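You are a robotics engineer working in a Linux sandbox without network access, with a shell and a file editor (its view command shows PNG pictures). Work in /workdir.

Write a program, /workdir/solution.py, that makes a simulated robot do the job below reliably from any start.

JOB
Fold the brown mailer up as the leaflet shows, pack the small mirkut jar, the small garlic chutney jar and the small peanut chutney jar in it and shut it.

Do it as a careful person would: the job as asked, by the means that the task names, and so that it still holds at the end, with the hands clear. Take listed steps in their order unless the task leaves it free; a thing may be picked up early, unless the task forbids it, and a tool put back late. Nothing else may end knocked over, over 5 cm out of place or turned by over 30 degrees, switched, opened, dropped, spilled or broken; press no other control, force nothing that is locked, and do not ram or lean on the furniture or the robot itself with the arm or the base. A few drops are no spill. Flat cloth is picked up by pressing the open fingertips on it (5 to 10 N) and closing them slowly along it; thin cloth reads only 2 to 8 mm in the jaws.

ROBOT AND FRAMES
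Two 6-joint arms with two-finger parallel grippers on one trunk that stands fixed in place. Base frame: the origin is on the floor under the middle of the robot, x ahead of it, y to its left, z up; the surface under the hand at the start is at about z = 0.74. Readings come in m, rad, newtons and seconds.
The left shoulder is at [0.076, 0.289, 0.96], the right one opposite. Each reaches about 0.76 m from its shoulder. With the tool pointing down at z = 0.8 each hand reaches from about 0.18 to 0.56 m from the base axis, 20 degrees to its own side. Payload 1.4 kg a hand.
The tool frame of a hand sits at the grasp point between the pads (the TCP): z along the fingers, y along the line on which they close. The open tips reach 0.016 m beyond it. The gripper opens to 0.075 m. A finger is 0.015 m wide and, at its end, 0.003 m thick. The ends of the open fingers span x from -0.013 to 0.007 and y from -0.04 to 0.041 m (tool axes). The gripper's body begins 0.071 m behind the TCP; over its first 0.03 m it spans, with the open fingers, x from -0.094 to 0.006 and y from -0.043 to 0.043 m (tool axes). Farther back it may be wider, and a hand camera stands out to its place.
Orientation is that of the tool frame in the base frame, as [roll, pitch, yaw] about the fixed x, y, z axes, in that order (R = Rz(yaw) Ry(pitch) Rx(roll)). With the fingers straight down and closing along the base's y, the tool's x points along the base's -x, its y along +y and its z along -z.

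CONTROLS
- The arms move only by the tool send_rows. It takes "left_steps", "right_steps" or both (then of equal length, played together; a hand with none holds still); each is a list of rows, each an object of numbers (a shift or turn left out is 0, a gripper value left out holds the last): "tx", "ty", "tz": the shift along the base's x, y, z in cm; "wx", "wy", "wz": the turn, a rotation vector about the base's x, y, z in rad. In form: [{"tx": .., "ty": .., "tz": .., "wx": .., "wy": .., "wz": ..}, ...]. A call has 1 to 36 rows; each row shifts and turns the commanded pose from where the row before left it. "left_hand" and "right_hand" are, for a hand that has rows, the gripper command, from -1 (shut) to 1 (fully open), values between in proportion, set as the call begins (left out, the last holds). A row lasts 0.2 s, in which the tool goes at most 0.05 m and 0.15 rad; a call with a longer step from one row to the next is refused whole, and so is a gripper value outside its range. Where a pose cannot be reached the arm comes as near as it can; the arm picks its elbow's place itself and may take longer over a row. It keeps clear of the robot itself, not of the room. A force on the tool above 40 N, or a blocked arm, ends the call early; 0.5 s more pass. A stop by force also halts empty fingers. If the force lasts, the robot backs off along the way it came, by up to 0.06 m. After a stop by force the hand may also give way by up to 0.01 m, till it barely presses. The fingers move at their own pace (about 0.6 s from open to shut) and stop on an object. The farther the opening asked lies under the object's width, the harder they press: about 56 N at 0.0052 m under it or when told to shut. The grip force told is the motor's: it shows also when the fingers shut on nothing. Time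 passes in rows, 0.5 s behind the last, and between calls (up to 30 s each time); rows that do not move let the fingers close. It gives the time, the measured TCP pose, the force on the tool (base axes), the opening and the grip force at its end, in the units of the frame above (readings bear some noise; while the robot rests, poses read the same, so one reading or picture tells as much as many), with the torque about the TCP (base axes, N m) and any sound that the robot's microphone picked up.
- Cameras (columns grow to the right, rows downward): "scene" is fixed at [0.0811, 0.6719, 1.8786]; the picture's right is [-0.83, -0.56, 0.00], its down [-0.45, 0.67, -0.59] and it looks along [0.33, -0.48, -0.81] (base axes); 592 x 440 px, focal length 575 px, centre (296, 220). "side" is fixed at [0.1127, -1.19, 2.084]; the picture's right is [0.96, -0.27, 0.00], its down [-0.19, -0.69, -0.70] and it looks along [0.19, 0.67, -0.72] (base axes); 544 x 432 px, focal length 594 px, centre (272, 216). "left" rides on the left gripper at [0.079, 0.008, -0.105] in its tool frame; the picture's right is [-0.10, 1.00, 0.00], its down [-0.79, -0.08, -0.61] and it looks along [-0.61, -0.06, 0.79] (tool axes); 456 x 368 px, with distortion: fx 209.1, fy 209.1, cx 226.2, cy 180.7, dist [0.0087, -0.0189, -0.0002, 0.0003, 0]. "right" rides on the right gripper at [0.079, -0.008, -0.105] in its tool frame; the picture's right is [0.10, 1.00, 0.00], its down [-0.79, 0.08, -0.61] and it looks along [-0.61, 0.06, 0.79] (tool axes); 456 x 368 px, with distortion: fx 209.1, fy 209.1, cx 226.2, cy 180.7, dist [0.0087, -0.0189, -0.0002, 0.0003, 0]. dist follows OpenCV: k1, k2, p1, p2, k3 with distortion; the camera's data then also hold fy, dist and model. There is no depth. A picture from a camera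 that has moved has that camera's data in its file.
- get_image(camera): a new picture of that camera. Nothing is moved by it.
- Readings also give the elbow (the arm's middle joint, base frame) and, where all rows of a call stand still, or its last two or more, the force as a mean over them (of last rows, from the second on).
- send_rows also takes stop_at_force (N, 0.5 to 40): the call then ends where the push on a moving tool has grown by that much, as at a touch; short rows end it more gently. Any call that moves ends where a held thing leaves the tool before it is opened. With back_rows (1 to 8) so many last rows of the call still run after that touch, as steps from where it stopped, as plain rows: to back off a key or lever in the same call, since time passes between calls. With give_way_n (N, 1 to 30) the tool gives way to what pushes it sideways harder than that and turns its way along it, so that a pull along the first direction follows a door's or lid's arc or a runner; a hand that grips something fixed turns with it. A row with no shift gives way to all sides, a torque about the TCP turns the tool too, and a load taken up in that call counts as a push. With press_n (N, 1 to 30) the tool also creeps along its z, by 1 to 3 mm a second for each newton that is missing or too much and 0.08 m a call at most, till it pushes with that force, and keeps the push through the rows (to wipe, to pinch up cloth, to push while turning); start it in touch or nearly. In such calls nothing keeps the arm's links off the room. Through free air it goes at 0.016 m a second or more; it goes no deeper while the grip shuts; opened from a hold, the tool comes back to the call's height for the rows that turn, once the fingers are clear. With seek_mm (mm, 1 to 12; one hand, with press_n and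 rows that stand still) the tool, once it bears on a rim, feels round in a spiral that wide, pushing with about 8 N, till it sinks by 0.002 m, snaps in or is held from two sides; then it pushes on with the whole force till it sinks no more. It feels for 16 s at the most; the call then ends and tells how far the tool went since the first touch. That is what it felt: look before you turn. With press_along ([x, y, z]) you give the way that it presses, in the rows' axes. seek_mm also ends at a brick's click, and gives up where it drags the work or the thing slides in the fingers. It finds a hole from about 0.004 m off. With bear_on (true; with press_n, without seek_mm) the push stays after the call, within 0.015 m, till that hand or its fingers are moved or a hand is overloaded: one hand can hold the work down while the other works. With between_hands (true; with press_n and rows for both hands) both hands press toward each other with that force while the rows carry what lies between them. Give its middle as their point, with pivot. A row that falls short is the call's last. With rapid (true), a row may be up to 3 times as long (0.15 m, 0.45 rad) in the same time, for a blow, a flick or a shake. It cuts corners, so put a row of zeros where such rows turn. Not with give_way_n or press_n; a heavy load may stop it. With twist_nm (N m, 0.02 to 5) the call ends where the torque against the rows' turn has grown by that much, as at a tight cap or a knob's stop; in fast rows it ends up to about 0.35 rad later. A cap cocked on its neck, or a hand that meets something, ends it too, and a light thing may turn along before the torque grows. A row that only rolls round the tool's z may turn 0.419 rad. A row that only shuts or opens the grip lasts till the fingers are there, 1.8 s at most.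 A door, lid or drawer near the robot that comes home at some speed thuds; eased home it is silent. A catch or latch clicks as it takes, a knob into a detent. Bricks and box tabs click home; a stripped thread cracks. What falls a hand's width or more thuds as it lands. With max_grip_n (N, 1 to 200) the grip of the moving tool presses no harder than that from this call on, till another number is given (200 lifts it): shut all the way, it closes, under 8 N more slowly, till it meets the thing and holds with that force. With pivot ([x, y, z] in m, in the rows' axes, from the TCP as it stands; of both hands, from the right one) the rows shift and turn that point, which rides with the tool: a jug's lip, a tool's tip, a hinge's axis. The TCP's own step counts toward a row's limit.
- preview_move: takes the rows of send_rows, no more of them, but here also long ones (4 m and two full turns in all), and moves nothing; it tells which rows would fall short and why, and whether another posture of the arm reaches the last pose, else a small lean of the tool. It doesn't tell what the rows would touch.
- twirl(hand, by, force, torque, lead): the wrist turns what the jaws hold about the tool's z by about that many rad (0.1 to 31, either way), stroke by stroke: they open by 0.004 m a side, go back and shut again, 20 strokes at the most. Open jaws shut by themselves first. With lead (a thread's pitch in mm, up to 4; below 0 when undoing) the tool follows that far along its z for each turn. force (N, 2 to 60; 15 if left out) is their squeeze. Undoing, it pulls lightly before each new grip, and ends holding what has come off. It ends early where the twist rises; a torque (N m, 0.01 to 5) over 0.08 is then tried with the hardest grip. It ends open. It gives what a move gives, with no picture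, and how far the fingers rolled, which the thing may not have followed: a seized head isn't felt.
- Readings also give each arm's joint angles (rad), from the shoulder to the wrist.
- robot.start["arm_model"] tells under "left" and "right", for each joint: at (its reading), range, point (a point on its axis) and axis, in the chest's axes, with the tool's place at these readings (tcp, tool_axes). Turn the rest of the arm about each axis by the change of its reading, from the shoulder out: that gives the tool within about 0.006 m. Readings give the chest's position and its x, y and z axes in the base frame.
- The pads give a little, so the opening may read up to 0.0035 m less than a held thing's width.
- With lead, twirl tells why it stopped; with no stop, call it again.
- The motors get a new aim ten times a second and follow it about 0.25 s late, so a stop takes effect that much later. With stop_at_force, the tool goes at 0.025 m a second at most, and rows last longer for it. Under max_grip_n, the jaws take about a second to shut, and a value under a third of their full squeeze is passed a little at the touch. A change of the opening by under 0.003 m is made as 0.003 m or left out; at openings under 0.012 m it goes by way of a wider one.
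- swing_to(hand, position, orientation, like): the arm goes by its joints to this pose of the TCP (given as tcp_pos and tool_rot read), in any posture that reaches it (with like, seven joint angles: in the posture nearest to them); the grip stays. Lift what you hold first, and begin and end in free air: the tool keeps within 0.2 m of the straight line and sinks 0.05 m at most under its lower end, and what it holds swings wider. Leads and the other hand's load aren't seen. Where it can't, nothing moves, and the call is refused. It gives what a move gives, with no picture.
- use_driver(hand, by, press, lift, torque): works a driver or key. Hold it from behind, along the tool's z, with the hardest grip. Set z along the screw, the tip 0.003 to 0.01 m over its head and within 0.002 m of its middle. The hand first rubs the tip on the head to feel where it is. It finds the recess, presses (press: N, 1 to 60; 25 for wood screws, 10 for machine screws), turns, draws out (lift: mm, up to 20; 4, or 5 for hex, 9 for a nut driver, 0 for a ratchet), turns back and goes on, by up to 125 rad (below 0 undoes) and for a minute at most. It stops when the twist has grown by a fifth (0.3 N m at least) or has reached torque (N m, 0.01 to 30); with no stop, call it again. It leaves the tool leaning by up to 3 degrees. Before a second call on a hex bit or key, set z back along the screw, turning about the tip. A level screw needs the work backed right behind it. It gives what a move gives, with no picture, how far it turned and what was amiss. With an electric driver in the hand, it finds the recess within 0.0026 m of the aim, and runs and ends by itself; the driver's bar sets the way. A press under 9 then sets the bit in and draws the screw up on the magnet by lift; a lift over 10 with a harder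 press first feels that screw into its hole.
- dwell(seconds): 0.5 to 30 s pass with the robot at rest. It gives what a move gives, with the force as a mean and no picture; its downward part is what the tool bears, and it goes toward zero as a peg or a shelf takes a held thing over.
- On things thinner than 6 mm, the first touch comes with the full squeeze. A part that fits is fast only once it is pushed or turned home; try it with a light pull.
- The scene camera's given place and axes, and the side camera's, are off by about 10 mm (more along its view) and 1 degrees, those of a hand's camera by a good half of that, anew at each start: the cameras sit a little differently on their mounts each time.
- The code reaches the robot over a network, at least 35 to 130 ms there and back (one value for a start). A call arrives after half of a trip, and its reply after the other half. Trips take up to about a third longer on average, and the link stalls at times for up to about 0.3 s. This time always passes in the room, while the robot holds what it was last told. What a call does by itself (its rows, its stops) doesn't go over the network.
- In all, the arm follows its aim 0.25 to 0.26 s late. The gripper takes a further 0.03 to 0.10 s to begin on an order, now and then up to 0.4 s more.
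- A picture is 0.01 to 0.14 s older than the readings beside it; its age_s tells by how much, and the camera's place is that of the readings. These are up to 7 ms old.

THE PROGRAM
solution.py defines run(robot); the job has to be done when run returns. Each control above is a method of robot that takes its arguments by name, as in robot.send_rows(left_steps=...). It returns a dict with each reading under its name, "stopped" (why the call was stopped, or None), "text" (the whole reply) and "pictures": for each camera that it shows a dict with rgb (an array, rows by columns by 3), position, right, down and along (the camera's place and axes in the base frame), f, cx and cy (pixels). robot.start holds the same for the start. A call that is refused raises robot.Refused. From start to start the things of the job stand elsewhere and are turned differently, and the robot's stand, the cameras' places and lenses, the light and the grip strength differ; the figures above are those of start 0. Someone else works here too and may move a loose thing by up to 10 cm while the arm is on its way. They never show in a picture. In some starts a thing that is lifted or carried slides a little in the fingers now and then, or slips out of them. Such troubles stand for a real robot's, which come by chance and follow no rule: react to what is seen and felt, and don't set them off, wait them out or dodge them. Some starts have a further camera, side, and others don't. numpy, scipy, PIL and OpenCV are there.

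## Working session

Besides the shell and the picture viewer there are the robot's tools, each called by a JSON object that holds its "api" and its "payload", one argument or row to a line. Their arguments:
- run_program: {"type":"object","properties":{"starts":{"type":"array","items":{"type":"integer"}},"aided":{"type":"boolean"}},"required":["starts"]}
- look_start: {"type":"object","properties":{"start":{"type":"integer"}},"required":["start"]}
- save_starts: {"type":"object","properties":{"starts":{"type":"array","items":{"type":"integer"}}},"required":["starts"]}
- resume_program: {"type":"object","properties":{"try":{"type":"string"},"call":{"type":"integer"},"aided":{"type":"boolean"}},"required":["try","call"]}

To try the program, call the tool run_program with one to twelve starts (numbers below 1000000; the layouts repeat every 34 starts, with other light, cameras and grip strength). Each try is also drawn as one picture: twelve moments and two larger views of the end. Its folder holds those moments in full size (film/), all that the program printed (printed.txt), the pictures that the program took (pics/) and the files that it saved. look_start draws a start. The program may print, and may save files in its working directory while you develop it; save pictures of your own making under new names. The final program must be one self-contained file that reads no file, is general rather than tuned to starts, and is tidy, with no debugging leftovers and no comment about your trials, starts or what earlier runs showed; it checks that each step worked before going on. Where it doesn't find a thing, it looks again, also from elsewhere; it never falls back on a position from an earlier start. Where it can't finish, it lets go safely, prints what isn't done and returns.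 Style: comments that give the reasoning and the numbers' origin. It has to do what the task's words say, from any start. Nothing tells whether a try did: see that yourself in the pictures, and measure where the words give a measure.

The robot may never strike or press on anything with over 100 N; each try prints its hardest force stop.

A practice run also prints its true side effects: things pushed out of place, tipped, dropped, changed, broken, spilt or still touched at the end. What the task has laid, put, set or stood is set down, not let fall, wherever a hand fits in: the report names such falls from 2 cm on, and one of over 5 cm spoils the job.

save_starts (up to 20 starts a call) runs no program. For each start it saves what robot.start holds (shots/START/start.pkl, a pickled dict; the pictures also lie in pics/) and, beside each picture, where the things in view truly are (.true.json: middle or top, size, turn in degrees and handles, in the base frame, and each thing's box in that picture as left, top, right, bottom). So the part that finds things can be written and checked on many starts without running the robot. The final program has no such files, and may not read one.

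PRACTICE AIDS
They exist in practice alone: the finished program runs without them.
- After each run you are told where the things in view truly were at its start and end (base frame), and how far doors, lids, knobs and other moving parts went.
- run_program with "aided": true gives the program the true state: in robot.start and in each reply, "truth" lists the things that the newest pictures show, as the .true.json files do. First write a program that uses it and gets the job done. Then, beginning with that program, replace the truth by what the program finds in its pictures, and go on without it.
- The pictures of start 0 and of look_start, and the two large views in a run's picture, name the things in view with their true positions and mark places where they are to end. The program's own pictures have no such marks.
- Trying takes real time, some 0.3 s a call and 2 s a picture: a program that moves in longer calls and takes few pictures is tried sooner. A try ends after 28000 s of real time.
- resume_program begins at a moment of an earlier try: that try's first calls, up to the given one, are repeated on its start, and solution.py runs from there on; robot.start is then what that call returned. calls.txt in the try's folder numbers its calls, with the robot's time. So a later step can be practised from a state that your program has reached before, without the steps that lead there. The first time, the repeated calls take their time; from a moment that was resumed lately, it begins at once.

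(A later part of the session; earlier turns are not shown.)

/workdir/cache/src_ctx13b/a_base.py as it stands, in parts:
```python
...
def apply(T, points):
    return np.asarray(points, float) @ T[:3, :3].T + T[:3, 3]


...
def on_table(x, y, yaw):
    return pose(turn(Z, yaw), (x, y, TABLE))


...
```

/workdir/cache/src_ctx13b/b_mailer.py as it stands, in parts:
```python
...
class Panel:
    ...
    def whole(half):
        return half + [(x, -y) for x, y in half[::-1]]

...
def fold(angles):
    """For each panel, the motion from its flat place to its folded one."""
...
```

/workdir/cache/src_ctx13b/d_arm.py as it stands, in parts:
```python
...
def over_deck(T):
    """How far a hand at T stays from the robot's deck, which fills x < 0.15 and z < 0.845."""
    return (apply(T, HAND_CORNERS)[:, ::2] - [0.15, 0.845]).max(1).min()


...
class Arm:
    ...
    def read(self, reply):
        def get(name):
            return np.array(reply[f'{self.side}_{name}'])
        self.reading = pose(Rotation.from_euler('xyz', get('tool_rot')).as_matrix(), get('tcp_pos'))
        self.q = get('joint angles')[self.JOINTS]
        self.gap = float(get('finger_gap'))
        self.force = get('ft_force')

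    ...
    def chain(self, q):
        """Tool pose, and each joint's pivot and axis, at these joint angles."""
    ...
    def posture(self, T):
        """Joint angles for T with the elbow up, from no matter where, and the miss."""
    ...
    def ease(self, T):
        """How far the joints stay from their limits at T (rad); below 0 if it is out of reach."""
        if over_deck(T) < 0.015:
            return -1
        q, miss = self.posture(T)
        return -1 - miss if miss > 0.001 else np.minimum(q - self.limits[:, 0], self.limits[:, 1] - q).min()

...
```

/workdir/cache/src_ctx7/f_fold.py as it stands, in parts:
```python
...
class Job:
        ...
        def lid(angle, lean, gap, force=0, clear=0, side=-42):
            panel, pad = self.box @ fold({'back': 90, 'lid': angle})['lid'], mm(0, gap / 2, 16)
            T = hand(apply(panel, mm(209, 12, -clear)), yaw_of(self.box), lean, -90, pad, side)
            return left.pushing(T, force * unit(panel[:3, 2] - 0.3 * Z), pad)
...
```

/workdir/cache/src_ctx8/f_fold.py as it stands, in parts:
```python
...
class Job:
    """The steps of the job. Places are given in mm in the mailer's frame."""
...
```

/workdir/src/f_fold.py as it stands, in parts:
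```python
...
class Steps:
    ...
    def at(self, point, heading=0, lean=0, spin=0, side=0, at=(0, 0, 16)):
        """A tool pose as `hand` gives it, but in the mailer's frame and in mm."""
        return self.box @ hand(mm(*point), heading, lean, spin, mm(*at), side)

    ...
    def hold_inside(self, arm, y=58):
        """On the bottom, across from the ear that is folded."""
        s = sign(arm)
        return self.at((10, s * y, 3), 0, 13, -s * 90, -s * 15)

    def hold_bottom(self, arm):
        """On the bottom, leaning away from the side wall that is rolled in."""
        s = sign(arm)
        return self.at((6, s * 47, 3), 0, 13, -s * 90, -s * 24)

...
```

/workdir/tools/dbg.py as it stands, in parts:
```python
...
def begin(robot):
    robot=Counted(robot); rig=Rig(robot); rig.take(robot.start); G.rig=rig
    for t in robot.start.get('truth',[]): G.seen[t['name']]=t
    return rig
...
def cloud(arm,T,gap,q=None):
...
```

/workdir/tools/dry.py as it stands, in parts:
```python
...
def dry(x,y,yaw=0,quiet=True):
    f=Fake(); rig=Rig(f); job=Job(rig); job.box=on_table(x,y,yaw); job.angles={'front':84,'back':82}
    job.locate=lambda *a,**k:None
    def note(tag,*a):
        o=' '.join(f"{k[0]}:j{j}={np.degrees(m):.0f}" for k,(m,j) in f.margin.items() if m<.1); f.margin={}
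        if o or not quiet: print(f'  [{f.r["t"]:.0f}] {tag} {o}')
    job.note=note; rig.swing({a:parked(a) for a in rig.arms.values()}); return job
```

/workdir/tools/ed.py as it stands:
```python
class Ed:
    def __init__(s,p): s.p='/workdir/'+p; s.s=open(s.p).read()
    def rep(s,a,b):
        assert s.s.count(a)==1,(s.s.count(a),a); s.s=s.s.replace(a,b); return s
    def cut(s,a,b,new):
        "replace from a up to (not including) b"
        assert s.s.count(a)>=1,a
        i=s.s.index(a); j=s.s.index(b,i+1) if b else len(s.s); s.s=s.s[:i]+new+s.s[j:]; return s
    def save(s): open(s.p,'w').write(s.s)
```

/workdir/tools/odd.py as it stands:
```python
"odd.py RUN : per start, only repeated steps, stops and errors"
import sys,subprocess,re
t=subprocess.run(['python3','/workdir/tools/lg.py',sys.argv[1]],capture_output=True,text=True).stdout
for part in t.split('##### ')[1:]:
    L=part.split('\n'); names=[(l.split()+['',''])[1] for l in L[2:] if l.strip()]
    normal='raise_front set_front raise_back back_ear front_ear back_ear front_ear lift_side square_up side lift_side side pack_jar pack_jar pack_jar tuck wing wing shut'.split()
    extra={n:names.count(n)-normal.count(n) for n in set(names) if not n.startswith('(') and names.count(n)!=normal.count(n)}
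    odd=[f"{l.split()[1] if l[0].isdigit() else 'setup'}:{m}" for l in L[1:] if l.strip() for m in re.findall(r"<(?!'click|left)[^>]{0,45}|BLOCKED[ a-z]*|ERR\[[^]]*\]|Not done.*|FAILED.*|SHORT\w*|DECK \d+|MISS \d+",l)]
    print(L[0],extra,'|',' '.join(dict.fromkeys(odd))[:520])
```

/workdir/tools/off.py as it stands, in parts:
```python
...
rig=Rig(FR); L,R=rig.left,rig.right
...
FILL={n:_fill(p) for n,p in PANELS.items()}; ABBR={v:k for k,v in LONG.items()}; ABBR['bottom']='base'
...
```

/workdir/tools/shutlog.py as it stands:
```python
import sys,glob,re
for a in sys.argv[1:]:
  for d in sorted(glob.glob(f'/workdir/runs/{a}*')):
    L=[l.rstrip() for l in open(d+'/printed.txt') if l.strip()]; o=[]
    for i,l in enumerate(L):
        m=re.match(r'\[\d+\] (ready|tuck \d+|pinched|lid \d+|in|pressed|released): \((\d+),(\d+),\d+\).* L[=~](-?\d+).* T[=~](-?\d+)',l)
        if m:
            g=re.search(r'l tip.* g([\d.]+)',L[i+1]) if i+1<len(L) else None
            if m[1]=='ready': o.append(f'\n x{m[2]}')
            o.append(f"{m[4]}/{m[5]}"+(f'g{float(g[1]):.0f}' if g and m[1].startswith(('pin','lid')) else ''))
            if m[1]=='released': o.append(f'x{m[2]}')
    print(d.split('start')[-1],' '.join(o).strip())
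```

```bash
cd /workdir && python3 - <<'E'
import glob,re,collections
c=collections.defaultdict(list)
for f in sorted(glob.glob('runs/08[23]_*/printed.txt')):
    mark=tag=''; L=open(f,errors='ignore').read().split('\n')
    for i,l in enumerate(L):
        if l.startswith('== '): mark=l.split()[1]; tag='begin'
        m=re.match(r'\[\d+\] ([^:]*):',l)
        if m: tag=m[1]
        m=re.search(r'the (\w+ \w+) leant on something, up to (\d+)',l)
        if m: c[mark.rstrip('23'),tag,m[1]].append(f.split('start')[1][:2]+':'+m[2])
for k,v in c.items(): print(k,v)
E
sed -n 241,246p runs/083_start43/calls.txt; sed -n '/^def cloud/,/^def /p' tools/*.py | head -30
```

```text
('fold_side_r', 'begin', 'left forearm') ['36:5', '36:11', '38:6', '41:7', '57:9', '63:8', '42:14', '43:9', '62:7']
('fold_back_ear_r', 'begin', 'left forearm') ['39:10', '41:8', '63:5', '40:8', '42:6', '43:11', '43:7', '62:10']
('square_up', 'begin', 'right forearm') ['63:4', '42:5', '43:5', '45:4', '52:4']
241 271.1 s preview_move
242 272.1 s send_rows
243 272.1 s preview_move
244 273.3 s send_rows
245 273.4 s preview_move
246 274.9 s send_rows
def cloud(arm,T,gap,q=None):
    P=apply(T,np.vstack([_B,_F+[0,gap/2,0],(_F+[0,gap/2,0])*[1,-1,1]]))
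    if q is not None:
        _,pv,ax=arm.chain(q); j4=apply(T,mm(-44,0,-166)); ex=[]
        for a,b,r in((pv[2],pv[3],.035),(pv[3],j4,.042)):
            u=unit(np.cross(b-a,[.3,.5,.8])); v=np.cross(unit(b-a),u)
            ex+=[a+(b-a)*t+r*(c*u+s*v) for t in np.linspace(-.1,1.1,16) for c,s in _c]
        out=-np.cross(ax[3],unit(j4-pv[3])); v=np.cross(out,ax[3])
        ex+=[j4+out*t+r*(c*ax[3]+s*v) for t,r in((.03,.038),(.045,.038),(.06,.038),(.075,.038),(.088,.038),(.1,.034),(.103,.018)) for c,s in _c]
        P=np.vstack([P,ex])
    return P
def deck(P): return np.maximum(P[:,0]-.15,P[:,2]-.845).min()
```

```bash
cd /workdir && cat > /tmp/s.py <<'E'
exec(open('/workdir/tools/dry.py').read())
job=dry(.41,.12,4); L,R=job.rig.left,job.rig.right
def d(arm,T,B):
    fr=fold(dict(back=B,front=84,lid=1)); q,_=arm.posture(T); C=cloud(arm,arm.chain(q)[0],0,q); n=len(cloud(arm,T,0))
    W=np.vstack([apply(job.box@fr[k],FILL[k]) for k in('lid','tuck','left wing','right wing')]); tr=cKDTree(W)
    return f"{tr.query(C[n:])[0].min()*1e3:3.0f}/{tr.query(C[:n])[0].min()*1e3:3.0f} e{arm.ease(T):.2f} dk{over_deck(T)*1e3:.0f}"
for b in((.36,.12,8),(.41,.115,5),(.43,.135,3)):
    job.box=on_table(*b); print(b)
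    for lean in(13,18,23):
        print(' ',lean,'in',d(L,job.at((10,58,3),0,lean,-90,-15),88),'| bot',d(L,job.at((6,47,3),0,lean,-90,-24),88),'| Rin',d(R,job.at((10,-58,3),0,lean,90,15),76),'| Rbot',d(R,job.at((6,-47,3),0,lean,90,24),89))
E
python3 /tmp/s.py; sed -n '/def square_up/,/def roll_side/p' src/f_fold.py | head -60
```

```text
(0.36, 0.12, 8)
  13 in   2/ 24 e0.66 dk131 | bot   2/ 27 e0.58 dk129 | Rin  43/ 42 e1.15 dk136 | Rbot   2/ 26 e1.22 dk130
  18 in  12/ 32 e0.58 dk127 | bot  15/ 34 e0.50 dk124 | Rin  61/ 50 e1.23 dk129 | Rbot  20/ 33 e1.21 dk123
  23 in  29/ 40 e0.50 dk122 | bot  33/ 42 e0.42 dk116 | Rin  78/ 58 e1.23 dk122 | Rbot  37/ 40 e1.18 dk115
(0.41, 0.115, 5)
  13 in   2/ 24 e0.89 dk167 | bot   1/ 27 e0.82 dk163 | Rin  41/ 42 e1.04 dk178 | Rbot   1/ 26 e1.19 dk178
  18 in   8/ 32 e0.80 dk146 | bot  12/ 34 e0.73 dk143 | Rin  59/ 50 e1.15 dk156 | Rbot  18/ 33 e1.19 dk155
  23 in  26/ 40 e0.71 dk128 | bot  29/ 42 e0.64 dk124 | Rin  76/ 58 e1.20 dk144 | Rbot  36/ 40 e1.18 dk142
(0.43, 0.135, 3)
  13 in   2/ 24 e0.84 dk191 | bot   2/ 27 e0.80 dk186 | Rin  43/ 42 e0.83 dk196 | Rbot   3/ 26 e1.01 dk195
  18 in   6/ 32 e0.84 dk168 | bot   9/ 34 e0.80 dk163 | Rin  61/ 50 e0.96 dk173 | Rbot  20/ 33 e1.12 dk172
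  23 in  23/ 40 e0.77 dk146 | bot  26/ 42 e0.71 dk142 | Rin  78/ 58 e1.07 dk151 | Rbot  37/ 40 e1.17 dk150
    def square_up(self):
        """Pull the back wall upright again, with the front wall held.

        Folding the ears has pushed it back. Unless both walls stand within about 6 degrees of upright, their ears
        stick up and the side wall can't close over them.
        """
        rig, left, right, hook = self.rig, self.rig.left, self.rig.right, self.hook
        self.expected = {'back': 87}
        aside, hold = self.at((-10, 190, 200), -50, 50, 50), self.at((-56.5, -35, 44), 0, 0, 90, 18)
        rig.swing({right: raised(hold, 75), left: aside}, gaps={right: 0.04, left: 0})
        rig.settle(right)
        rig.move({right: hold, left: hook(60, -72, 80, 170)}, speed=0.1)
        rig.grip({right: 0}, max_grip_n=35, hold=4)
        rig.move({right: self.push(right, hold, (0, 0, -6))}, speed=0.08)
        rig.move({left: [hook(60, -72, 80), hook(85, -76, 80), hook(102, -80, 80)]}, hold=3)
        self.note('nudged', left, right)
        rig.move({left: [hook(80, -75, 80), hook(80, -75, 80, 170), aside]})
        rig.move({right: right.tool}, speed=0.08)
        rig.grip({right: 0.03})
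        rig.move({right: raised(hold, 75)})

    def lift_side(self, worker, holder):
        """Raise a side flap so far that a finger can get behind it.

        As with the front wall, a fingertip lifts the flap's edge by friction. That edge lies 139 mm from the crease.
        """
        rig, s, hold = self.rig, sign(worker), self.hold_bottom(holder)
        self.expected = {worker.side + ' outer': 48, worker.side + ' rim': 8, worker.side + ' inner': 10}
        pad = (0, s * 26, 16)

        def outer(y, z, side, lean):
            return self.at((0, s * y, z), 0, lean, 0, -s * side, pad)

        def arc(angle, along, across, side=10, lean=3, radius=139):
            c, sine = cs(angle)
            return self.push(worker, outer(98.2 + radius * c, radius * sine + 2, side, lean),
                             (0, -s * (along * c + across * sine), across * c - along * sine), pad)
        rig.swing({holder: self.hover(hold), worker: outer(247, 85, 10, 3)}, gaps={holder: 0, worker: 0.052})
        self.hold_down(holder, hold, (0, s * 5, -23))
        rig.move({worker: outer(247, 14, 10, 3)}, speed=0.12)
        rig.move({worker: [outer(246, 2, 10, 3), arc(0, 0, -4)]}, speed=0.04)
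        rig.move({worker: [arc(0, 10, -5), arc(0, 10, -1), arc(5, 10, 1), arc(14, 10, 1.5, 14)]}, speed=0.06)
        self.note('a14', worker)
        rig.move({worker: [arc(*a) for a in ((25, 8, 1.5, 20, 6), (37, 5, 1.5, 25, 10, 136), (50, 2, 1.5, 30, 15, 128),
                                             (70, 0, 1.5, 28, 22, 122), (90, 0, 2, 25, 24, 120))] + [outer(76, 114, 28, 24)]},
                 speed=0.1, hold=3)
        self.note('swept', worker)
        rig.move({worker: [outer(110, 125, 25, 24), outer(150, 160, 15, 24)]})
        self.let_go(holder, hold)

    def fold_side(self, worker, holder):
        """Roll a side flap over the two ears and lock its tabs in the bottom's slots."""
        rig, s, hold = self.rig, sign(worker), self.hold_bottom(holder)
        self.expected = {f'{worker.side} {part}': 50 for part in ('outer', 'rim', 'inner')}  # if it springs back
        rig.swing({holder: self.hover(hold), worker: self.at((0, s * 225, 160), 0, 25, 0, -s * 10)}, gaps={holder: 0, worker: 0.062})
        self.hold_down(holder, hold, (0, s * 3, -21))
        self.roll_side(worker)
        # A hand that is held up by 30 mm has landed on the wall, not astride it.
        if worker.lag[2] > -0.03 and self.lock_side(worker, holder, hold):
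            self.expected = dict.fromkeys(self.expected, 90)
```

```bash
cd /workdir && python3 tools/dryall.py .41 .12 4 rbe,rfe,lbe,lfe,rlift,rside,llift,lside > /tmp/a.txt; python3 - <<'E'
exec(open('/workdir/tools/ed.py').read())
Ed('src/f_fold.py').rep('''"""On the bottom, across from the ear that is folded."""''','''"""On the bottom, across from the ear that is folded; the lean keeps the wrist off the upright lid."""''').rep("self.at((10, s * y, 3), 0, 13,","self.at((10, s * y, 3), 0, 19,").rep("self.at((6, s * 47, 3), 0, 13,","self.at((7, s * 47, 3), 0, 19,").save()
E
tools/mk.sh <<'E'
def run(robot): whole(Job(begin(robot)))
E
python3 tools/dryall.py .41 .12 4 rbe,rfe,lbe,lfe,rlift,rside,llift,lside > /tmp/b.txt; cat /tmp/a.txt | tr '\n' ' ' | cut -c1-900; echo; cat /tmp/b.txt | tr '\n' ' '| cut -c1-900; echo;  python3 tools/dryall.py .345 .1 8 rbe,rfe,lbe,lfe | tr '\n' ' '| cut -c1-600
```

```text
rbe rfe    SWING rfe home {'r-T': (17, 0.0)} lbe lfe rlift rside llift lside time 215.0 

rbe rfe    SWING rfe home {'r-T': (17, 0.0)} lbe lfe rlift rside llift lside time 217.2 

rbe rfe    SWING rfe home {'r-T': (17, 0.0)} lbe lfe time 120.8 
```

```bash
cd /workdir && cp -r src cache/src_ctx14
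```

```text
(no output)
```

{"api": "run_program", "payload": {
  "starts": [34,46,53,54,56,58],
  "aided": true
}}

```text
start 34: the program ran to its end; ended at 1039 s after 1031 calls; force stops 1, the hardest at 40 N; side effects: none; picture: runs/088_start34/film.png
truly, at the start (base frame, m): brown mailer middle [0.384, 0.118, 0.741], turned -84.0 degrees; small mirkut jar middle [0.551, -0.104, 0.766], turned -152.0 degrees; brown mailer inside top [0.388, 0.118, 0.743], turned -84.0 degrees; small garlic chutney jar middle [0.563, -0.185, 0.766], turned -152.0 degrees; small peanut chutney jar middle [0.575, -0.266, 0.766], turned -152.0 degrees; brown mailer front wall middle [0.295, 0.108, 0.741], turned to 0.0 degrees (shut 90.0, open 0.0); brown mailer left front ear middle [0.283, 0.228, 0.741], turned to -0.0 degrees (shut 90.0, open 0.0); brown mailer right front ear middle [0.309, -0.011, 0.741], turned to -0.0 degrees (shut 90.0, open 0.0); brown mailer left outer wall middle [0.37, 0.249, 0.741], turned to -0.0 degrees (shut 90.0, open 0.0); brown mailer right outer wall middle [0.398, -0.014, 0.741], turned to -0.0 degrees (shut 90.0, open 0.0); brown mailer back wall middle [0.474, 0.127, 0.741], turned to -0.0 degrees (shut 90.0, open 0.0); brown mailer left wall top middle [0.366, 0.286, 0.741], turned to 0.0 degrees (shut 90.0, open 0.0); rice tin middle [0.365, -0.585, 0.762], turned -90.0 degrees; brown mailer left back ear middle [0.459, 0.246, 0.741], turned to 0.0 degrees (shut 90.0, open 0.0); brown mailer right wall top middle [0.402, -0.05, 0.741], turned to 0.0 degrees (shut 90.0, open 0.0); brown mailer left inner wall middle [0.362, 0.322, 0.741], turned to 0.0 degrees (shut 90.0, open 0.0)
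truly, at the end (base frame, m): brown mailer middle [0.427, 0.13, 0.741], turned -87.0 degrees; small mirkut jar middle [0.433, 0.175, 0.765], turned -75.0 degrees; brown mailer inside top [0.431, 0.131, 0.743], turned -87.0 degrees; small garlic chutney jar middle [0.429, 0.127, 0.765], turned -63.0 degrees; small peanut chutney jar middle [0.427, 0.077, 0.765], turned -60.0 degrees; rice tin middle [0.365, -0.585, 0.762], turned -90.0 degrees; top lunch tin middle [0.505, -0.585, 0.762], turned -90.0 degrees; brown mailer left wall top middle [0.422, 0.226, 0.809], turned to 88.4 degrees (shut 90.0, open 0.0); brown mailer left front ear middle [0.39, 0.224, 0.774], turned to 89.5 degrees (shut 90.0, open 0.0); brown mailer left outer wall middle [0.422, 0.229, 0.775], turned to 89.6 degrees (shut 90.0, open 0.0); brown mailer left inner wall middle [0.422, 0.222, 0.776], turned to 90.9 degrees (shut 90.0, open 0.0); brown mailer left lid wing middle [0.424, 0.215, 0.782], turned to 96.5 degrees (shut 90.0, open 0.0); brown mailer left back ear middle [0.453, 0.227, 0.773], turned to 89.5 degrees (shut 90.0, open 0.0); brown mailer front wall middle [0.37, 0.128, 0.775], turned to 89.3 degrees (shut 90.0, open 0.0); brown mailer tuck flap middle [0.373, 0.128, 0.774], turned to 88.3 degrees (shut 90.0, open 0.0); brown mailer lid middle [0.427, 0.131, 0.806], turned to 91.3 degrees (shut 90.0, open 0.0)
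truly, parts that move: brown mailer front wall turns from 90 (shut) to 0 (open) degrees: 0 at the start, -0.9 to 147.5 on the way, 89.3 at the end; brown mailer left front ear turns from 90 (shut) to 0 (open) degrees: -0 at the start, -29.7 to 144.7 on the way, 89.5 at the end; brown mailer right front ear turns from 90 (shut) to 0 (open) degrees: -0 at the start, -29.7 to 144.7 on the way, 89.5 at the end; brown mailer left outer wall turns from 90 (shut) to 0 (open) degrees: -0 at the start, -0 to 90.4 on the way, 89.6 at the end; brown mailer right outer wall turns from 90 (shut) to 0 (open) degrees: -0 at the start, -0.4 to 90.4 on the way, 89.6 at the end; brown mailer back wall turns from 90 (shut) to 0 (open) degrees: -0 at the start, -0 to 148.5 on the way, 91.1 at the end; brown mailer left wall top turns from 90 (shut) to 0 (open) degrees: 0 at the start, 0 to 99.3 on the way, 88.4 at the end; brown mailer left back ear turns from 90 (shut) to 0 (open) degrees: 0 at the start, -29 to 142.5 on the way, 89.5 at the end
30,0) y3 t0 L=91 rW=98 lW~96 T~88
    r tip[  62.5 -341.2    6. ] lag[-0.2 -1.3  0.2][ 0.  0. -0.] E[-0.3  0.9 -0.9] g2.5
[1026] drag: (427,130,0) y3 t0 L=91 rW=98 lW~96 T=88
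    r tip[  57.2 -318.9    6.4] lag[ 1.1  2.3 -0.2][ 0. -0. -0.] E[-0.   1.7 -1.1] g2.5
[1026] drag: (427,130,0) y3 t0 L=91 rW=98 lW~96 T=88
    r tip[  57.4 -318.7    6.6] lag[ 1.   2.2 -0.3][ 0. -0. -0.] E[ 0.1  2.  -1.2] g2.5
[1027] drag: (427,130,0) y3 t0 L=91 rW=98 lW~96 T=88
    r tip[  57.7 -317.1    6.9] lag[ 0.7  0.5 -0.6][ 0.  0. -0.] E[ 0.2  1.9 -1.3] g2.5
   tray [ 558.5 -205. ] -84 err [-2.6 -1.2 -0.3]
DONE

start 46: the program ran to its end; ended at 1433 s after 1294 calls; force stops 2, the hardest at 47 N; side effects: none; picture: runs/088_start46/film.png
truly, at the start (base frame, m): brown mailer middle [0.41, 0.161, 0.741], turned -121.0 degrees; small mirkut jar middle [0.569, -0.143, 0.766], turned -169.0 degrees; brown mailer inside top [0.413, 0.159, 0.743], turned -121.0 degrees; small garlic chutney jar middle [0.556, -0.224, 0.766], turned -169.0 degrees; small peanut chutney jar middle [0.542, -0.305, 0.766], turned -169.0 degrees; brown mailer right front ear middle [0.272, 0.102, 0.741], turned to -0.0 degrees (shut 90.0, open 0.0); brown mailer right outer wall middle [0.343, 0.047, 0.741], turned to -0.0 degrees (shut 90.0, open 0.0); brown mailer right wall top middle [0.324, 0.015, 0.741], turned to 0.0 degrees (shut 90.0, open 0.0); brown mailer front wall middle [0.332, 0.206, 0.741], turned to 0.0 degrees (shut 90.0, open 0.0); brown mailer right inner wall middle [0.305, -0.016, 0.741], turned to 0.0 degrees (shut 90.0, open 0.0); brown mailer right back ear middle [0.425, 0.012, 0.741], turned to 0.0 degrees (shut 90.0, open 0.0); brown mailer back wall middle [0.487, 0.115, 0.741], turned to -0.0 degrees (shut 90.0, open 0.0); rice tin middle [0.365, -0.585, 0.762], turned -90.0 degrees; brown mailer left front ear middle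 [0.394, 0.309, 0.741], turned to -0.0 degrees (shut 90.0, open 0.0); brown mailer right lid wing middle [0.507, -0.026, 0.741], turned to 0.0 degrees (shut 90.0, open 0.0); brown mailer left outer wall middle [0.477, 0.274, 0.741], turned to -0.0 degrees (shut 90.0, open 0.0)
truly, at the end (base frame, m): brown mailer middle [0.437, 0.126, 0.741], turned -82.0 degrees; small mirkut jar middle [0.427, 0.175, 0.765], turned -77.0 degrees; brown mailer inside top [0.441, 0.127, 0.743], turned -82.0 degrees; small peanut chutney jar middle [0.439, 0.08, 0.765], turned -66.0 degrees; rice tin middle [0.365, -0.585, 0.762], turned -90.0 degrees; brown mailer left wall top middle [0.423, 0.22, 0.809], turned to 90.2 degrees (shut 90.0, open 0.0); brown mailer left front ear middle [0.392, 0.216, 0.774], turned to 89.5 degrees (shut 90.0, open 0.0); brown mailer left outer wall middle [0.423, 0.224, 0.775], turned to 89.6 degrees (shut 90.0, open 0.0); top lunch tin middle [0.505, -0.585, 0.762], turned -90.0 degrees; brown mailer left inner wall middle [0.424, 0.217, 0.776], turned to 89.2 degrees (shut 90.0, open 0.0); brown mailer left lid wing middle [0.426, 0.209, 0.782], turned to 97.8 degrees (shut 90.0, open 0.0); brown mailer left back ear middle [0.454, 0.225, 0.773], turned to 89.5 degrees (shut 90.0, open 0.0); brown mailer lid middle [0.437, 0.126, 0.806], turned to 91.2 degrees (shut 90.0, open 0.0); brown mailer front wall middle [0.381, 0.118, 0.775], turned to 89.3 degrees (shut 90.0, open 0.0); brown mailer tuck flap middle [0.384, 0.118, 0.774], turned to 88.5 degrees (shut 90.0, open 0.0); brown mailer back wall middle [0.492, 0.134, 0.775], turned to 91.1 degrees (shut 90.0, open 0.0)
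truly, parts that move: brown mailer right front ear turns from 90 (shut) to 0 (open) degrees: -0 at the start, -33.5 to 145.2 on the way, 89.5 at the end; brown mailer right outer wall turns from 90 (shut) to 0 (open) degrees: -0 at the start, -0 to 90.5 on the way, 89.6 at the end; brown mailer right wall top turns from 90 (shut) to 0 (open) degrees: 0 at the start, -1.6 to 87.5 on the way, 85.1 at the end; brown mailer front wall turns from 90 (shut) to 0 (open) degrees: 0 at the start, -0.2 to 148.4 on the way, 89.3 at the end; brown mailer right inner wall turns from 90 (shut) to 0 (open) degrees: 0 at the start, 0 to 137.6 on the way, 94.3 at the end; brown mailer right back ear turns from 90 (shut) to 0 (open) degrees: 0 at the start, -26.9 to 144.1 on the way, 89.5 at the end; brown mailer back wall turns from 90 (shut) to 0 (open) degrees: -0 at the start, -0 to 142 on the way, 91.1 at the end; brown mailer left front ear turns from 90 (shut) to 0 (open) degrees: -0 at the start, -33.5 to 144.2 on the way, 89.5 at the end
(437,126,0) y8 t0 L~91 rW=97 lW~98 T~88
    r tip[  19.8 -369.2    7.4] lag[-2.3  6.8 -1.1][1. 1. 0.] E[-0.2  3.3 -1.1] g2.3
[1419] drag: (437,126,0) y8 t0 L~91 rW=97 lW~98 T~88
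    r tip[  17.  -338.4    7.2] lag[-0.6  2.2 -0.9][0. 0. 0.] E[-0.   2.9 -1.3] g2.3
[1420] drag: (437,126,0) y8 t0 L=91 rW=97 lW~98 T~88
    r tip[  16.1 -333.5    7.3] lag[ 0.3 -2.7 -1. ][-0. -0.  0.] E[ 0.2  1.7 -1.4] g2.3
[1421] drag: (437,126,0) y8 t0 L=91 rW=97 lW~98 T~88
    r tip[  16.5 -333.     7. ] lag[-0.1 -3.2 -0.7][-0. -0.  0.] E[ 0.2  1.2 -1.2] g2.3
   tray [ 547.8 -219. ] -99 err [-1.9 -2.4  0.5]
DONE

start 53: the program ran to its end; ended at 880 s after 825 calls; force stops 1, the hardest at 40 N; side effects: none; picture: runs/088_start53/film.png
truly, at the start (base frame, m): brown mailer middle [0.378, 0.095, 0.741], turned -81.0 degrees; small mirkut jar middle [0.598, -0.341, 0.766], turned 105.0 degrees; brown mailer inside top [0.382, 0.096, 0.743], turned -81.0 degrees; small garlic chutney jar middle [0.517, -0.334, 0.766], turned 105.0 degrees; small peanut chutney jar middle [0.435, -0.326, 0.766], turned 105.0 degrees; rice tin middle [0.365, -0.685, 0.762], turned -90.0 degrees; brown mailer front wall middle [0.29, 0.082, 0.741], turned to 0.0 degrees (shut 90.0, open 0.0); brown mailer right front ear middle [0.309, -0.037, 0.741], turned to -0.0 degrees (shut 90.0, open 0.0); brown mailer right outer wall middle [0.398, -0.035, 0.741], turned to -0.0 degrees (shut 90.0, open 0.0); brown mailer left front ear middle [0.273, 0.201, 0.741], turned to -0.0 degrees (shut 90.0, open 0.0); brown mailer right wall top middle [0.404, -0.072, 0.741], turned to 0.0 degrees (shut 90.0, open 0.0); brown mailer right inner wall middle [0.409, -0.107, 0.741], turned to 0.0 degrees (shut 90.0, open 0.0); brown mailer back wall middle [0.468, 0.109, 0.741], turned to -0.0 degrees (shut 90.0, open 0.0); brown mailer left outer wall middle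 [0.359, 0.226, 0.741], turned to -0.0 degrees (shut 90.0, open 0.0); brown mailer right back ear middle [0.484, -0.01, 0.741], turned to 0.0 degrees (shut 90.0, open 0.0); top lunch tin middle [0.505, -0.685, 0.762], turned -90.0 degrees
truly, at the end (base frame, m): brown mailer middle [0.42, 0.12, 0.741], turned -83.0 degrees; small mirkut jar middle [0.413, 0.168, 0.765], turned -158.0 degrees; brown mailer inside top [0.424, 0.121, 0.743], turned -83.0 degrees; small garlic chutney jar middle [0.419, 0.121, 0.765], turned -153.0 degrees; small peanut chutney jar middle [0.422, 0.073, 0.765], turned -155.0 degrees; rice tin middle [0.365, -0.685, 0.762], turned -90.0 degrees; brown mailer left wall top middle [0.408, 0.215, 0.809], turned to 89.3 degrees (shut 90.0, open 0.0); brown mailer left front ear middle [0.377, 0.211, 0.774], turned to 89.5 degrees (shut 90.0, open 0.0); brown mailer left outer wall middle [0.408, 0.218, 0.775], turned to 89.6 degrees (shut 90.0, open 0.0); brown mailer left inner wall middle [0.409, 0.211, 0.776], turned to 90.0 degrees (shut 90.0, open 0.0); brown mailer left lid wing middle [0.411, 0.204, 0.782], turned to 95.9 degrees (shut 90.0, open 0.0); brown mailer left back ear middle [0.439, 0.218, 0.773], turned to 89.5 degrees (shut 90.0, open 0.0); jar tray middle [0.517, -0.334, 0.747], turned 175.0 degrees; top lunch tin middle [0.505, -0.685, 0.762], turned -90.0 degrees; brown mailer lid middle [0.42, 0.12, 0.806], turned to 91.2 degrees (shut 90.0, open 0.0); brown mailer front wall middle [0.363, 0.113, 0.775], turned to 89.2 degrees (shut 90.0, open 0.0)
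truly, parts that move: brown mailer front wall turns from 90 (shut) to 0 (open) degrees: 0 at the start, -0.9 to 148.3 on the way, 89.2 at the end; brown mailer right front ear turns from 90 (shut) to 0 (open) degrees: -0 at the start, -33.1 to 144 on the way, 89.5 at the end; brown mailer right outer wall turns from 90 (shut) to 0 (open) degrees: -0 at the start, -0 to 90.4 on the way, 89.6 at the end; brown mailer left front ear turns from 90 (shut) to 0 (open) degrees: -0 at the start, -33.1 to 144.6 on the way, 89.5 at the end; brown mailer right wall top turns from 90 (shut) to 0 (open) degrees: 0 at the start, 0 to 98.9 on the way, 90 at the end; brown mailer right inner wall turns from 90 (shut) to 0 (open) degrees: 0 at the start, 0 to 109.7 on the way, 89.4 at the end; brown mailer back wall turns from 90 (shut) to 0 (open) degrees: -0 at the start, -0 to 148.7 on the way, 91.1 at the end; brown mailer left outer wall turns from 90 (shut) to 0 (open) degrees: -0 at the start, -0 to 90.4 on the way, 89.6 at the end
7 0.4 1.4][ 0. -0. -0.] E[-0.9 -0.9  1.2] g0.0
[861] in: (420,120,0) y7 t0 L=68 rW=99 lW=96 T=104
    l tip[-42.1  11.4  89.8] lag[-20.5  10.2 -19.4][2. 5. 0.] E[-1.2  0.4 -2.5] g58.3
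[865] pressed: (420,120,0) y7 t0 L=91 rW=99 lW=96 T=88
    l tip[-58.9  17.1  65.4] lag[-26.2  16.8 -20.5][4. 6. 1.] E[-1.3  0.3 -6. ] g58.3
[870] released: (420,120,0) y7 t0 L=91 rW~99 lW=96 T=88
LOC [873] shut: (417,123,7) L91 T88>111
   jars [(array([-1.1, 48.5, 25. ]), 0), (array([-0.9,  1.1, 25. ]), 0), (array([ -3.7, -46.9,  25. ]), 0)]
== closed call 820
   tray [ 513.7 -330.3] 175 err [0.4 0.9 0.2]
DONE

start 54: the program ran to its end; ended at 986 s after 953 calls; force stops 1, the hardest at 41 N; side effects: none; picture: runs/088_start54/film.png
truly, at the start (base frame, m): brown mailer middle [0.368, 0.194, 0.741], turned -126.0 degrees; small mirkut jar middle [0.52, -0.227, 0.766], turned 125.0 degrees; brown mailer inside top [0.372, 0.192, 0.743], turned -126.0 degrees; small garlic chutney jar middle [0.441, -0.248, 0.766], turned 125.0 degrees; small peanut chutney jar middle [0.362, -0.269, 0.766], turned 125.0 degrees; brown mailer right outer wall middle [0.291, 0.087, 0.741], turned to -0.0 degrees (shut 90.0, open 0.0); brown mailer right wall top middle [0.27, 0.057, 0.741], turned to -0.0 degrees (shut 90.0, open 0.0); brown mailer right back ear middle [0.371, 0.045, 0.741], turned to 0.0 degrees (shut 90.0, open 0.0); brown mailer right inner wall middle [0.249, 0.028, 0.741], turned to 0.0 degrees (shut 90.0, open 0.0); brown mailer right front ear middle [0.226, 0.148, 0.741], turned to -0.0 degrees (shut 90.0, open 0.0); brown mailer back wall middle [0.442, 0.142, 0.741], turned to -0.0 degrees (shut 90.0, open 0.0); brown mailer right lid wing middle [0.448, 0.0, 0.741], turned to 0.0 degrees (shut 90.0, open 0.0); brown mailer front wall middle [0.295, 0.247, 0.741], turned to 0.0 degrees (shut 90.0, open 0.0); brown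 mailer lid middle [0.513, 0.091, 0.741], turned to -0.0 degrees (shut 90.0, open 0.0); rice tin middle [0.365, -0.585, 0.762], turned -90.0 degrees; brown mailer left back ear middle [0.51, 0.24, 0.741], turned to 0.0 degrees (shut 90.0, open 0.0)
truly, at the end (base frame, m): brown mailer middle [0.427, 0.128, 0.741], turned -83.0 degrees; small mirkut jar middle [0.422, 0.176, 0.765], turned -147.0 degrees; brown mailer inside top [0.431, 0.129, 0.743], turned -83.0 degrees; small garlic chutney jar middle [0.426, 0.128, 0.765], turned -145.0 degrees; small peanut chutney jar middle [0.431, 0.081, 0.765], turned -141.0 degrees; rice tin middle [0.365, -0.585, 0.762], turned -90.0 degrees; brown mailer left wall top middle [0.416, 0.223, 0.809], turned to 87.9 degrees (shut 90.0, open 0.0); brown mailer left front ear middle [0.384, 0.219, 0.774], turned to 89.5 degrees (shut 90.0, open 0.0); brown mailer left outer wall middle [0.415, 0.226, 0.775], turned to 89.6 degrees (shut 90.0, open 0.0); brown mailer left inner wall middle [0.416, 0.219, 0.776], turned to 91.5 degrees (shut 90.0, open 0.0); top lunch tin middle [0.505, -0.585, 0.762], turned -90.0 degrees; brown mailer left lid wing middle [0.418, 0.212, 0.782], turned to 96.2 degrees (shut 90.0, open 0.0); brown mailer left back ear middle [0.446, 0.226, 0.773], turned to 89.5 degrees (shut 90.0, open 0.0); jar tray middle [0.444, -0.251, 0.747], turned -165.0 degrees; brown mailer lid middle [0.427, 0.128, 0.806], turned to 91.3 degrees (shut 90.0, open 0.0); brown mailer front wall middle [0.37, 0.122, 0.775], turned to 89.2 degrees (shut 90.0, open 0.0)
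truly, parts that move: brown mailer right outer wall turns from 90 (shut) to 0 (open) degrees: -0 at the start, -0 to 90.3 on the way, 89.6 at the end; brown mailer right wall top turns from 90 (shut) to 0 (open) degrees: -0 at the start, -0 to 98.6 on the way, 93.1 at the end; brown mailer right back ear turns from 90 (shut) to 0 (open) degrees: 0 at the start, -26.4 to 142.5 on the way, 89.5 at the end; brown mailer right inner wall turns from 90 (shut) to 0 (open) degrees: 0 at the start, 0 to 110.2 on the way, 86.3 at the end; brown mailer right front ear turns from 90 (shut) to 0 (open) degrees: -0 at the start, -31.7 to 144.3 on the way, 89.5 at the end; brown mailer back wall turns from 90 (shut) to 0 (open) degrees: -0 at the start, -0 to 147.2 on the way, 91.1 at the end; brown mailer right lid wing turns from 90 (shut) to 0 (open) degrees: 0 at the start, 0 to 172 on the way, 96.8 at the end; brown mailer front wall turns from 90 (shut) to 0 (open) degrees: 0 at the start, -0.8 to 148 on the way, 89.2 at the end
27,128,0) y7 t0 L~91 rW~97 lW=96 T~88
    r tip[ -19.1 -453.8    7.1] lag[-1.2  6.6 -0.8][ 1.  1. -0.] E[ 0.4  1.8 -1.1] g2.3
[975] drag: (427,128,0) y7 t0 L~91 rW~97 lW~96 T~88
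    r tip[ -17.  -434.3    6.4] lag[-0.3  2.  -0.1][ 1.  0. -0.] E[ 0.4  1.4 -1. ] g2.7
[976] drag: (427,128,0) y7 t0 L~91 rW~97 lW~96 T~88
    r tip[ -17.  -434.     6.4] lag[-0.4  1.7 -0.1][ 1.  0. -0.] E[ 0.3  1.6 -1. ] g2.3
[976] drag: (427,128,0) y7 t0 L~91 rW~97 lW~96 T~88
    r tip[ -17.1 -433.6    6.5] lag[-0.3  1.3 -0.2][ 1.  0. -0.] E[ 0.3  1.7 -1. ] g2.3
   tray [ 446. -246.] -164 err [-0.4  2.5  0.8]
DONE

start 56: the program ran to its end; ended at 999 s after 989 calls; force stops 2, the hardest at 68 N; side effects: none; picture: runs/088_start56/film.png
truly, at the start (base frame, m): brown mailer middle [0.423, 0.17, 0.741], turned -90.0 degrees; small mirkut jar middle [0.496, -0.304, 0.766], turned -69.0 degrees; brown mailer inside top [0.427, 0.17, 0.743], turned -90.0 degrees; small garlic chutney jar middle [0.578, -0.302, 0.766], turned -69.0 degrees; small peanut chutney jar middle [0.66, -0.301, 0.766], turned -69.0 degrees; brown mailer right front ear middle [0.336, 0.049, 0.741], turned to -0.0 degrees (shut 90.0, open 0.0); brown mailer front wall middle [0.334, 0.169, 0.741], turned to 0.0 degrees (shut 90.0, open 0.0); rice tin middle [0.415, -0.685, 0.762], turned -90.0 degrees; brown mailer right outer wall middle [0.424, 0.038, 0.741], turned to -0.0 degrees (shut 90.0, open 0.0); brown mailer right wall top middle [0.425, 0.001, 0.741], turned to 0.0 degrees (shut 90.0, open 0.0); brown mailer right inner wall middle [0.425, -0.035, 0.741], turned to 0.0 degrees (shut 90.0, open 0.0); brown mailer left front ear middle [0.334, 0.289, 0.741], turned to -0.0 degrees (shut 90.0, open 0.0); brown mailer right back ear middle [0.513, 0.051, 0.741], turned to 0.0 degrees (shut 90.0, open 0.0); brown mailer back wall middle [0.514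, 0.171, 0.741], turned to -0.0 degrees (shut 90.0, open 0.0); brown mailer left outer wall middle [0.422, 0.302, 0.741], turned to -0.0 degrees (shut 90.0, open 0.0); top lunch tin middle [0.555, -0.685, 0.762], turned -90.0 degrees
truly, at the end (base frame, m): brown mailer middle [0.418, 0.125, 0.741], turned -86.0 degrees; small mirkut jar middle [0.415, 0.179, 0.765], turned 26.0 degrees; brown mailer inside top [0.422, 0.125, 0.743], turned -86.0 degrees; small garlic chutney jar middle [0.418, 0.13, 0.765], turned 26.0 degrees; small peanut chutney jar middle [0.421, 0.082, 0.765], turned 28.0 degrees; brown mailer left wall top middle [0.412, 0.22, 0.809], turned to 88.9 degrees (shut 90.0, open 0.0); brown mailer left front ear middle [0.38, 0.218, 0.774], turned to 89.5 degrees (shut 90.0, open 0.0); rice tin middle [0.415, -0.685, 0.762], turned -90.0 degrees; brown mailer left outer wall middle [0.412, 0.223, 0.775], turned to 89.6 degrees (shut 90.0, open 0.0); brown mailer left inner wall middle [0.412, 0.216, 0.776], turned to 90.5 degrees (shut 90.0, open 0.0); brown mailer left lid wing middle [0.414, 0.21, 0.782], turned to 95.8 degrees (shut 90.0, open 0.0); brown mailer left back ear middle [0.443, 0.222, 0.773], turned to 89.5 degrees (shut 90.0, open 0.0); brown mailer lid middle [0.419, 0.125, 0.806], turned to 91.3 degrees (shut 90.0, open 0.0); brown mailer front wall middle [0.362, 0.121, 0.775], turned to 89.2 degrees (shut 90.0, open 0.0); brown mailer tuck flap middle [0.365, 0.121, 0.774], turned to 88.3 degrees (shut 90.0, open 0.0); jar tray middle [0.582, -0.299, 0.747], turned 0.0 degrees
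truly, parts that move: brown mailer right front ear turns from 90 (shut) to 0 (open) degrees: -0 at the start, -35.8 to 144.3 on the way, 89.5 at the end; brown mailer front wall turns from 90 (shut) to 0 (open) degrees: 0 at the start, 0 to 148.9 on the way, 89.2 at the end; brown mailer right outer wall turns from 90 (shut) to 0 (open) degrees: -0 at the start, -0.7 to 90.3 on the way, 89.6 at the end; brown mailer right wall top turns from 90 (shut) to 0 (open) degrees: 0 at the start, 0 to 96.3 on the way, 90.7 at the end; brown mailer right inner wall turns from 90 (shut) to 0 (open) degrees: 0 at the start, 0 to 111.3 on the way, 88.6 at the end; brown mailer left front ear turns from 90 (shut) to 0 (open) degrees: -0 at the start, -35.8 to 145 on the way, 89.5 at the end; brown mailer right back ear turns from 90 (shut) to 0 (open) degrees: 0 at the start, -27.7 to 141.2 on the way, 89.5 at the end; brown mailer back wall turns from 90 (shut) to 0 (open) degrees: -0 at the start, -0 to 147.6 on the way, 91.1 at the end
418,125,0) y4 t0 L~91 rW=97 lW~96 T~88
    r tip[ 106.  -375.1    8. ] lag[ 5.4 -1.9  0. ][ 0. -2. -0.] E[ 2.9 -0.9 -1.8] g2.4
[988] drag: (418,125,0) y4 t0 L~91 rW=97 lW~96 T~88
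    r tip[ 133.7 -377.9    8.6] lag[ 2.1 -1.3 -0.5][ 0. -1. -0.] E[ 2.9 -0.9 -1.5] g2.4
[988] drag: (418,125,0) y4 t0 L~91 rW=97 lW~96 T~88
    r tip[ 137.2 -379.     9.3] lag[-1.5 -0.3 -1.2][ 0. -0.  0.] E[ 2.3 -0.8 -1.2] g2.4
[989] drag: (418,125,0) y4 t0 L~91 rW=97 lW~96 T~88
    r tip[ 137.1 -379.     9.1] lag[-1.4 -0.3 -1. ][ 0. -0.  0.] E[ 2.2 -0.9 -1.1] g2.4
   tray [ 585.8 -301.3] 0 err [-4.1 -1.4 -0.1]
DONE

start 58: the program ran to its end; ended at 993 s after 931 calls; force stops 0; side effects: none; picture: runs/088_start58/film.png
truly, at the start (base frame, m): brown mailer middle [0.415, 0.115, 0.741], turned -114.0 degrees; small mirkut jar middle [0.658, -0.235, 0.766], turned 119.0 degrees; brown mailer inside top [0.419, 0.113, 0.743], turned -114.0 degrees; small garlic chutney jar middle [0.577, -0.247, 0.766], turned 119.0 degrees; small peanut chutney jar middle [0.496, -0.26, 0.766], turned 119.0 degrees; rice tin middle [0.365, -0.585, 0.762], turned -90.0 degrees; brown mailer right front ear middle [0.285, 0.042, 0.741], turned to -0.0 degrees (shut 90.0, open 0.0); brown mailer front wall middle [0.334, 0.152, 0.741], turned to 0.0 degrees (shut 90.0, open 0.0); brown mailer right outer wall middle [0.361, -0.006, 0.741], turned to -0.0 degrees (shut 90.0, open 0.0); brown mailer right wall top middle [0.346, -0.039, 0.741], turned to 0.0 degrees (shut 90.0, open 0.0); brown mailer right inner wall middle [0.331, -0.072, 0.741], turned to 0.0 degrees (shut 90.0, open 0.0); brown mailer right back ear middle [0.447, -0.031, 0.741], turned to 0.0 degrees (shut 90.0, open 0.0); brown mailer back wall middle [0.498, 0.077, 0.741], turned to -0.0 degrees (shut 90.0, open 0.0); brown mailer left front ear middle [0.384, 0.261, 0.741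], turned to -0.0 degrees (shut 90.0, open 0.0); top lunch tin middle [0.505, -0.585, 0.762], turned -90.0 degrees; brown mailer left outer wall middle [0.47, 0.235, 0.741], turned to -0.0 degrees (shut 90.0, open 0.0)
truly, at the end (base frame, m): brown mailer middle [0.423, 0.131, 0.741], turned -87.0 degrees; small mirkut jar middle [0.42, 0.18, 0.765], turned -157.0 degrees; brown mailer inside top [0.427, 0.131, 0.743], turned -87.0 degrees; small garlic chutney jar middle [0.424, 0.129, 0.765], turned -158.0 degrees; rice tin middle [0.365, -0.585, 0.762], turned -90.0 degrees; brown mailer left wall top middle [0.418, 0.226, 0.808], turned to 90.5 degrees (shut 90.0, open 0.0); brown mailer left front ear middle [0.387, 0.224, 0.774], turned to 89.5 degrees (shut 90.0, open 0.0); top lunch tin middle [0.505, -0.585, 0.762], turned -90.0 degrees; brown mailer left outer wall middle [0.418, 0.229, 0.775], turned to 89.6 degrees (shut 90.0, open 0.0); brown mailer left inner wall middle [0.418, 0.222, 0.775], turned to 88.9 degrees (shut 90.0, open 0.0); brown mailer left lid wing middle [0.42, 0.214, 0.782], turned to 97.4 degrees (shut 90.0, open 0.0); brown mailer left back ear middle [0.449, 0.227, 0.773], turned to 89.5 degrees (shut 90.0, open 0.0); brown mailer front wall middle [0.367, 0.127, 0.775], turned to 89.3 degrees (shut 90.0, open 0.0); brown mailer lid middle [0.424, 0.131, 0.806], turned to 91.3 degrees (shut 90.0, open 0.0); brown mailer tuck flap middle [0.37, 0.128, 0.774], turned to 88.3 degrees (shut 90.0, open 0.0); jar tray middle [0.574, -0.248, 0.747], turned -171.0 degrees
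truly, parts that move: brown mailer right front ear turns from 90 (shut) to 0 (open) degrees: -0 at the start, -33.4 to 144.8 on the way, 89.5 at the end; brown mailer front wall turns from 90 (shut) to 0 (open) degrees: 0 at the start, -0.8 to 148.3 on the way, 89.3 at the end; brown mailer right outer wall turns from 90 (shut) to 0 (open) degrees: -0 at the start, -0.1 to 90.4 on the way, 89.6 at the end; brown mailer right wall top turns from 90 (shut) to 0 (open) degrees: 0 at the start, 0 to 91.7 on the way, 90.2 at the end; brown mailer right inner wall turns from 90 (shut) to 0 (open) degrees: 0 at the start, 0 to 109.8 on the way, 89.2 at the end; brown mailer right back ear turns from 90 (shut) to 0 (open) degrees: 0 at the start, -16.7 to 143.2 on the way, 89.5 at the end; brown mailer back wall turns from 90 (shut) to 0 (open) degrees: -0 at the start, -0 to 143.7 on the way, 91.1 at the end; brown mailer left front ear turns from 90 (shut) to 0 (open) degrees: -0 at the start, -33.4 to 144.1 on the way, 89.5 at the end
423,131,0) y3 t0 L~91 rW~97 lW=97 T~88
    r tip[ 118.1 -440.2    9.3] lag[ 0.7  0.3 -1.2][-0.  0.  0.] E[ 1.5  0.4 -1.5] g2.2
[980] drag: (423,131,0) y3 t0 L~91 rW~97 lW=97 T~88
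    r tip[ 144.3 -441.     9.6] lag[ 1.7  0.8 -1.5][-0.  0.  0.] E[ 2.2  0.5 -1.7] g2.2
[981] drag: (423,131,0) y3 t0 L~91 rW~97 lW=97 T~88
    r tip[ 145.4 -440.5   10.4] lag[ 0.6  0.4 -2.3][-0.  0.  0.] E[ 2.6  0.5 -1.8] g2.2
[982] drag: (423,131,0) y3 t0 L~91 rW~97 lW=97 T~88
    r tip[ 149.9 -441.1   11.1] lag[-3.9  0.9 -3. ][-0.  1. -0.] E[ 1.7  0.7 -1.3] g2.2
   tray [ 569.5 -257.7] -171 err [1.4 2.7 0.7]
DONE
```

```bash
cd /workdir && python3 tools/odd.py 088; python3 tools/shutlog.py 088; grep -a -c leant runs/088*/printed.txt
```

```text
088_start34 {'wing': 4, 'recentre': 2} | raise_front:ERR[3.5 0.1 -0.2] lift_side:<row 1 (right hand): the force on the tool pas tuck:SHORTlb wing:BLOCKED a hand was stopped recentre:SHORTlb wing:SHORTlb
088_start46 {'square_up': 3, 'recentre': 1, 'lift_side': 1, 'side': 3} | raise_front:ERR[5.4 -1.2 0.2] set_front:ERR[3.4 0.9 -0.2] set_front:MISS 3 set_front:MISS 7 lift_side:MISS 2 square_up:<row 20 (left hand): the force on the tool pas square_up:BLOCKED a hand was stopped lift_side:<row 2 (right hand): the force on the tool pas tuck:SHORTlb
088_start53 {} | raise_front:ERR[5.4 0.2 0. ] set_front:MISS 2 lift_side:<row 2 (right hand): the force on the tool pas
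088_start54 {} | raise_front:ERR[3. -0.1 -0.5] set_front:ERR[3.4 0.9 0. ] set_front:MISS 7 set_front:MISS 11 square_up:<row 2 (right hand): the force on the tool pas tuck:SHORTlb
088_start56 {'recentre': 1} | raise_front:ERR[5.4 -0.9 -0.2] square_up:ERR[1. -3.1 -0.5] recentre:<row 1 (left hand): the force on the tool pass recentre:<row 1 (right hand): the force on the tool pas
088_start58 {'recentre': 1, 'raise_back': 1} | raise_front:ERR[4.5 -1.4 0.2] set_front:ERR[3.5 -0.3 0.2] set_front:MISS 5 set_front:MISS 10 tuck:SHORTlb
34 x425 2/68 7/100 5/112 12/115g36 12/115g36 14/115g36 28/115g30 45/115g27 52/115g26 62/115g22 70/109g21 73/103 91/88 91/88 x427
46 x432 2/73 6/101 4/109 13/115g34 13/115g34 15/115g33 21/115g33 47/115g28 55/115g21 61/115g18 67/109g18 70/104 91/88 91/88 x437
53 x418 2/72 6/100 5/108 12/115g38 12/115g38 19/115g32 25/115g32 45/115g27 54/115g22 58/115g22 71/105g21 68/104 91/88 91/88 x420
54 x426 3/69 6/103 5/110 11/115g34 11/115g34 13/115g33 29/115g30 41/115g30 54/115g26 61/115g23 71/106g23 70/104 91/88 91/88 x427
56 x421 3/74 7/102 5/108 12/115g38 12/115g38 14/115g38 29/115g32 41/115g32 53/113g32 61/115g29 72/106g29 70/104 91/88 91/88 x418
58 5/101 3/112 11/115g35 12/115g32 14/115g32 21/115g32 49/115g26 54/115g22 59/115g22 69/106g22 72/103 91/88 91/88 x423
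runs/088_start34/printed.txt:0
runs/088_start46/printed.txt:0
runs/088_start53/printed.txt:1
runs/088_start54/printed.txt:1
runs/088_start56/printed.txt:1
runs/088_start58/printed.txt:0
```

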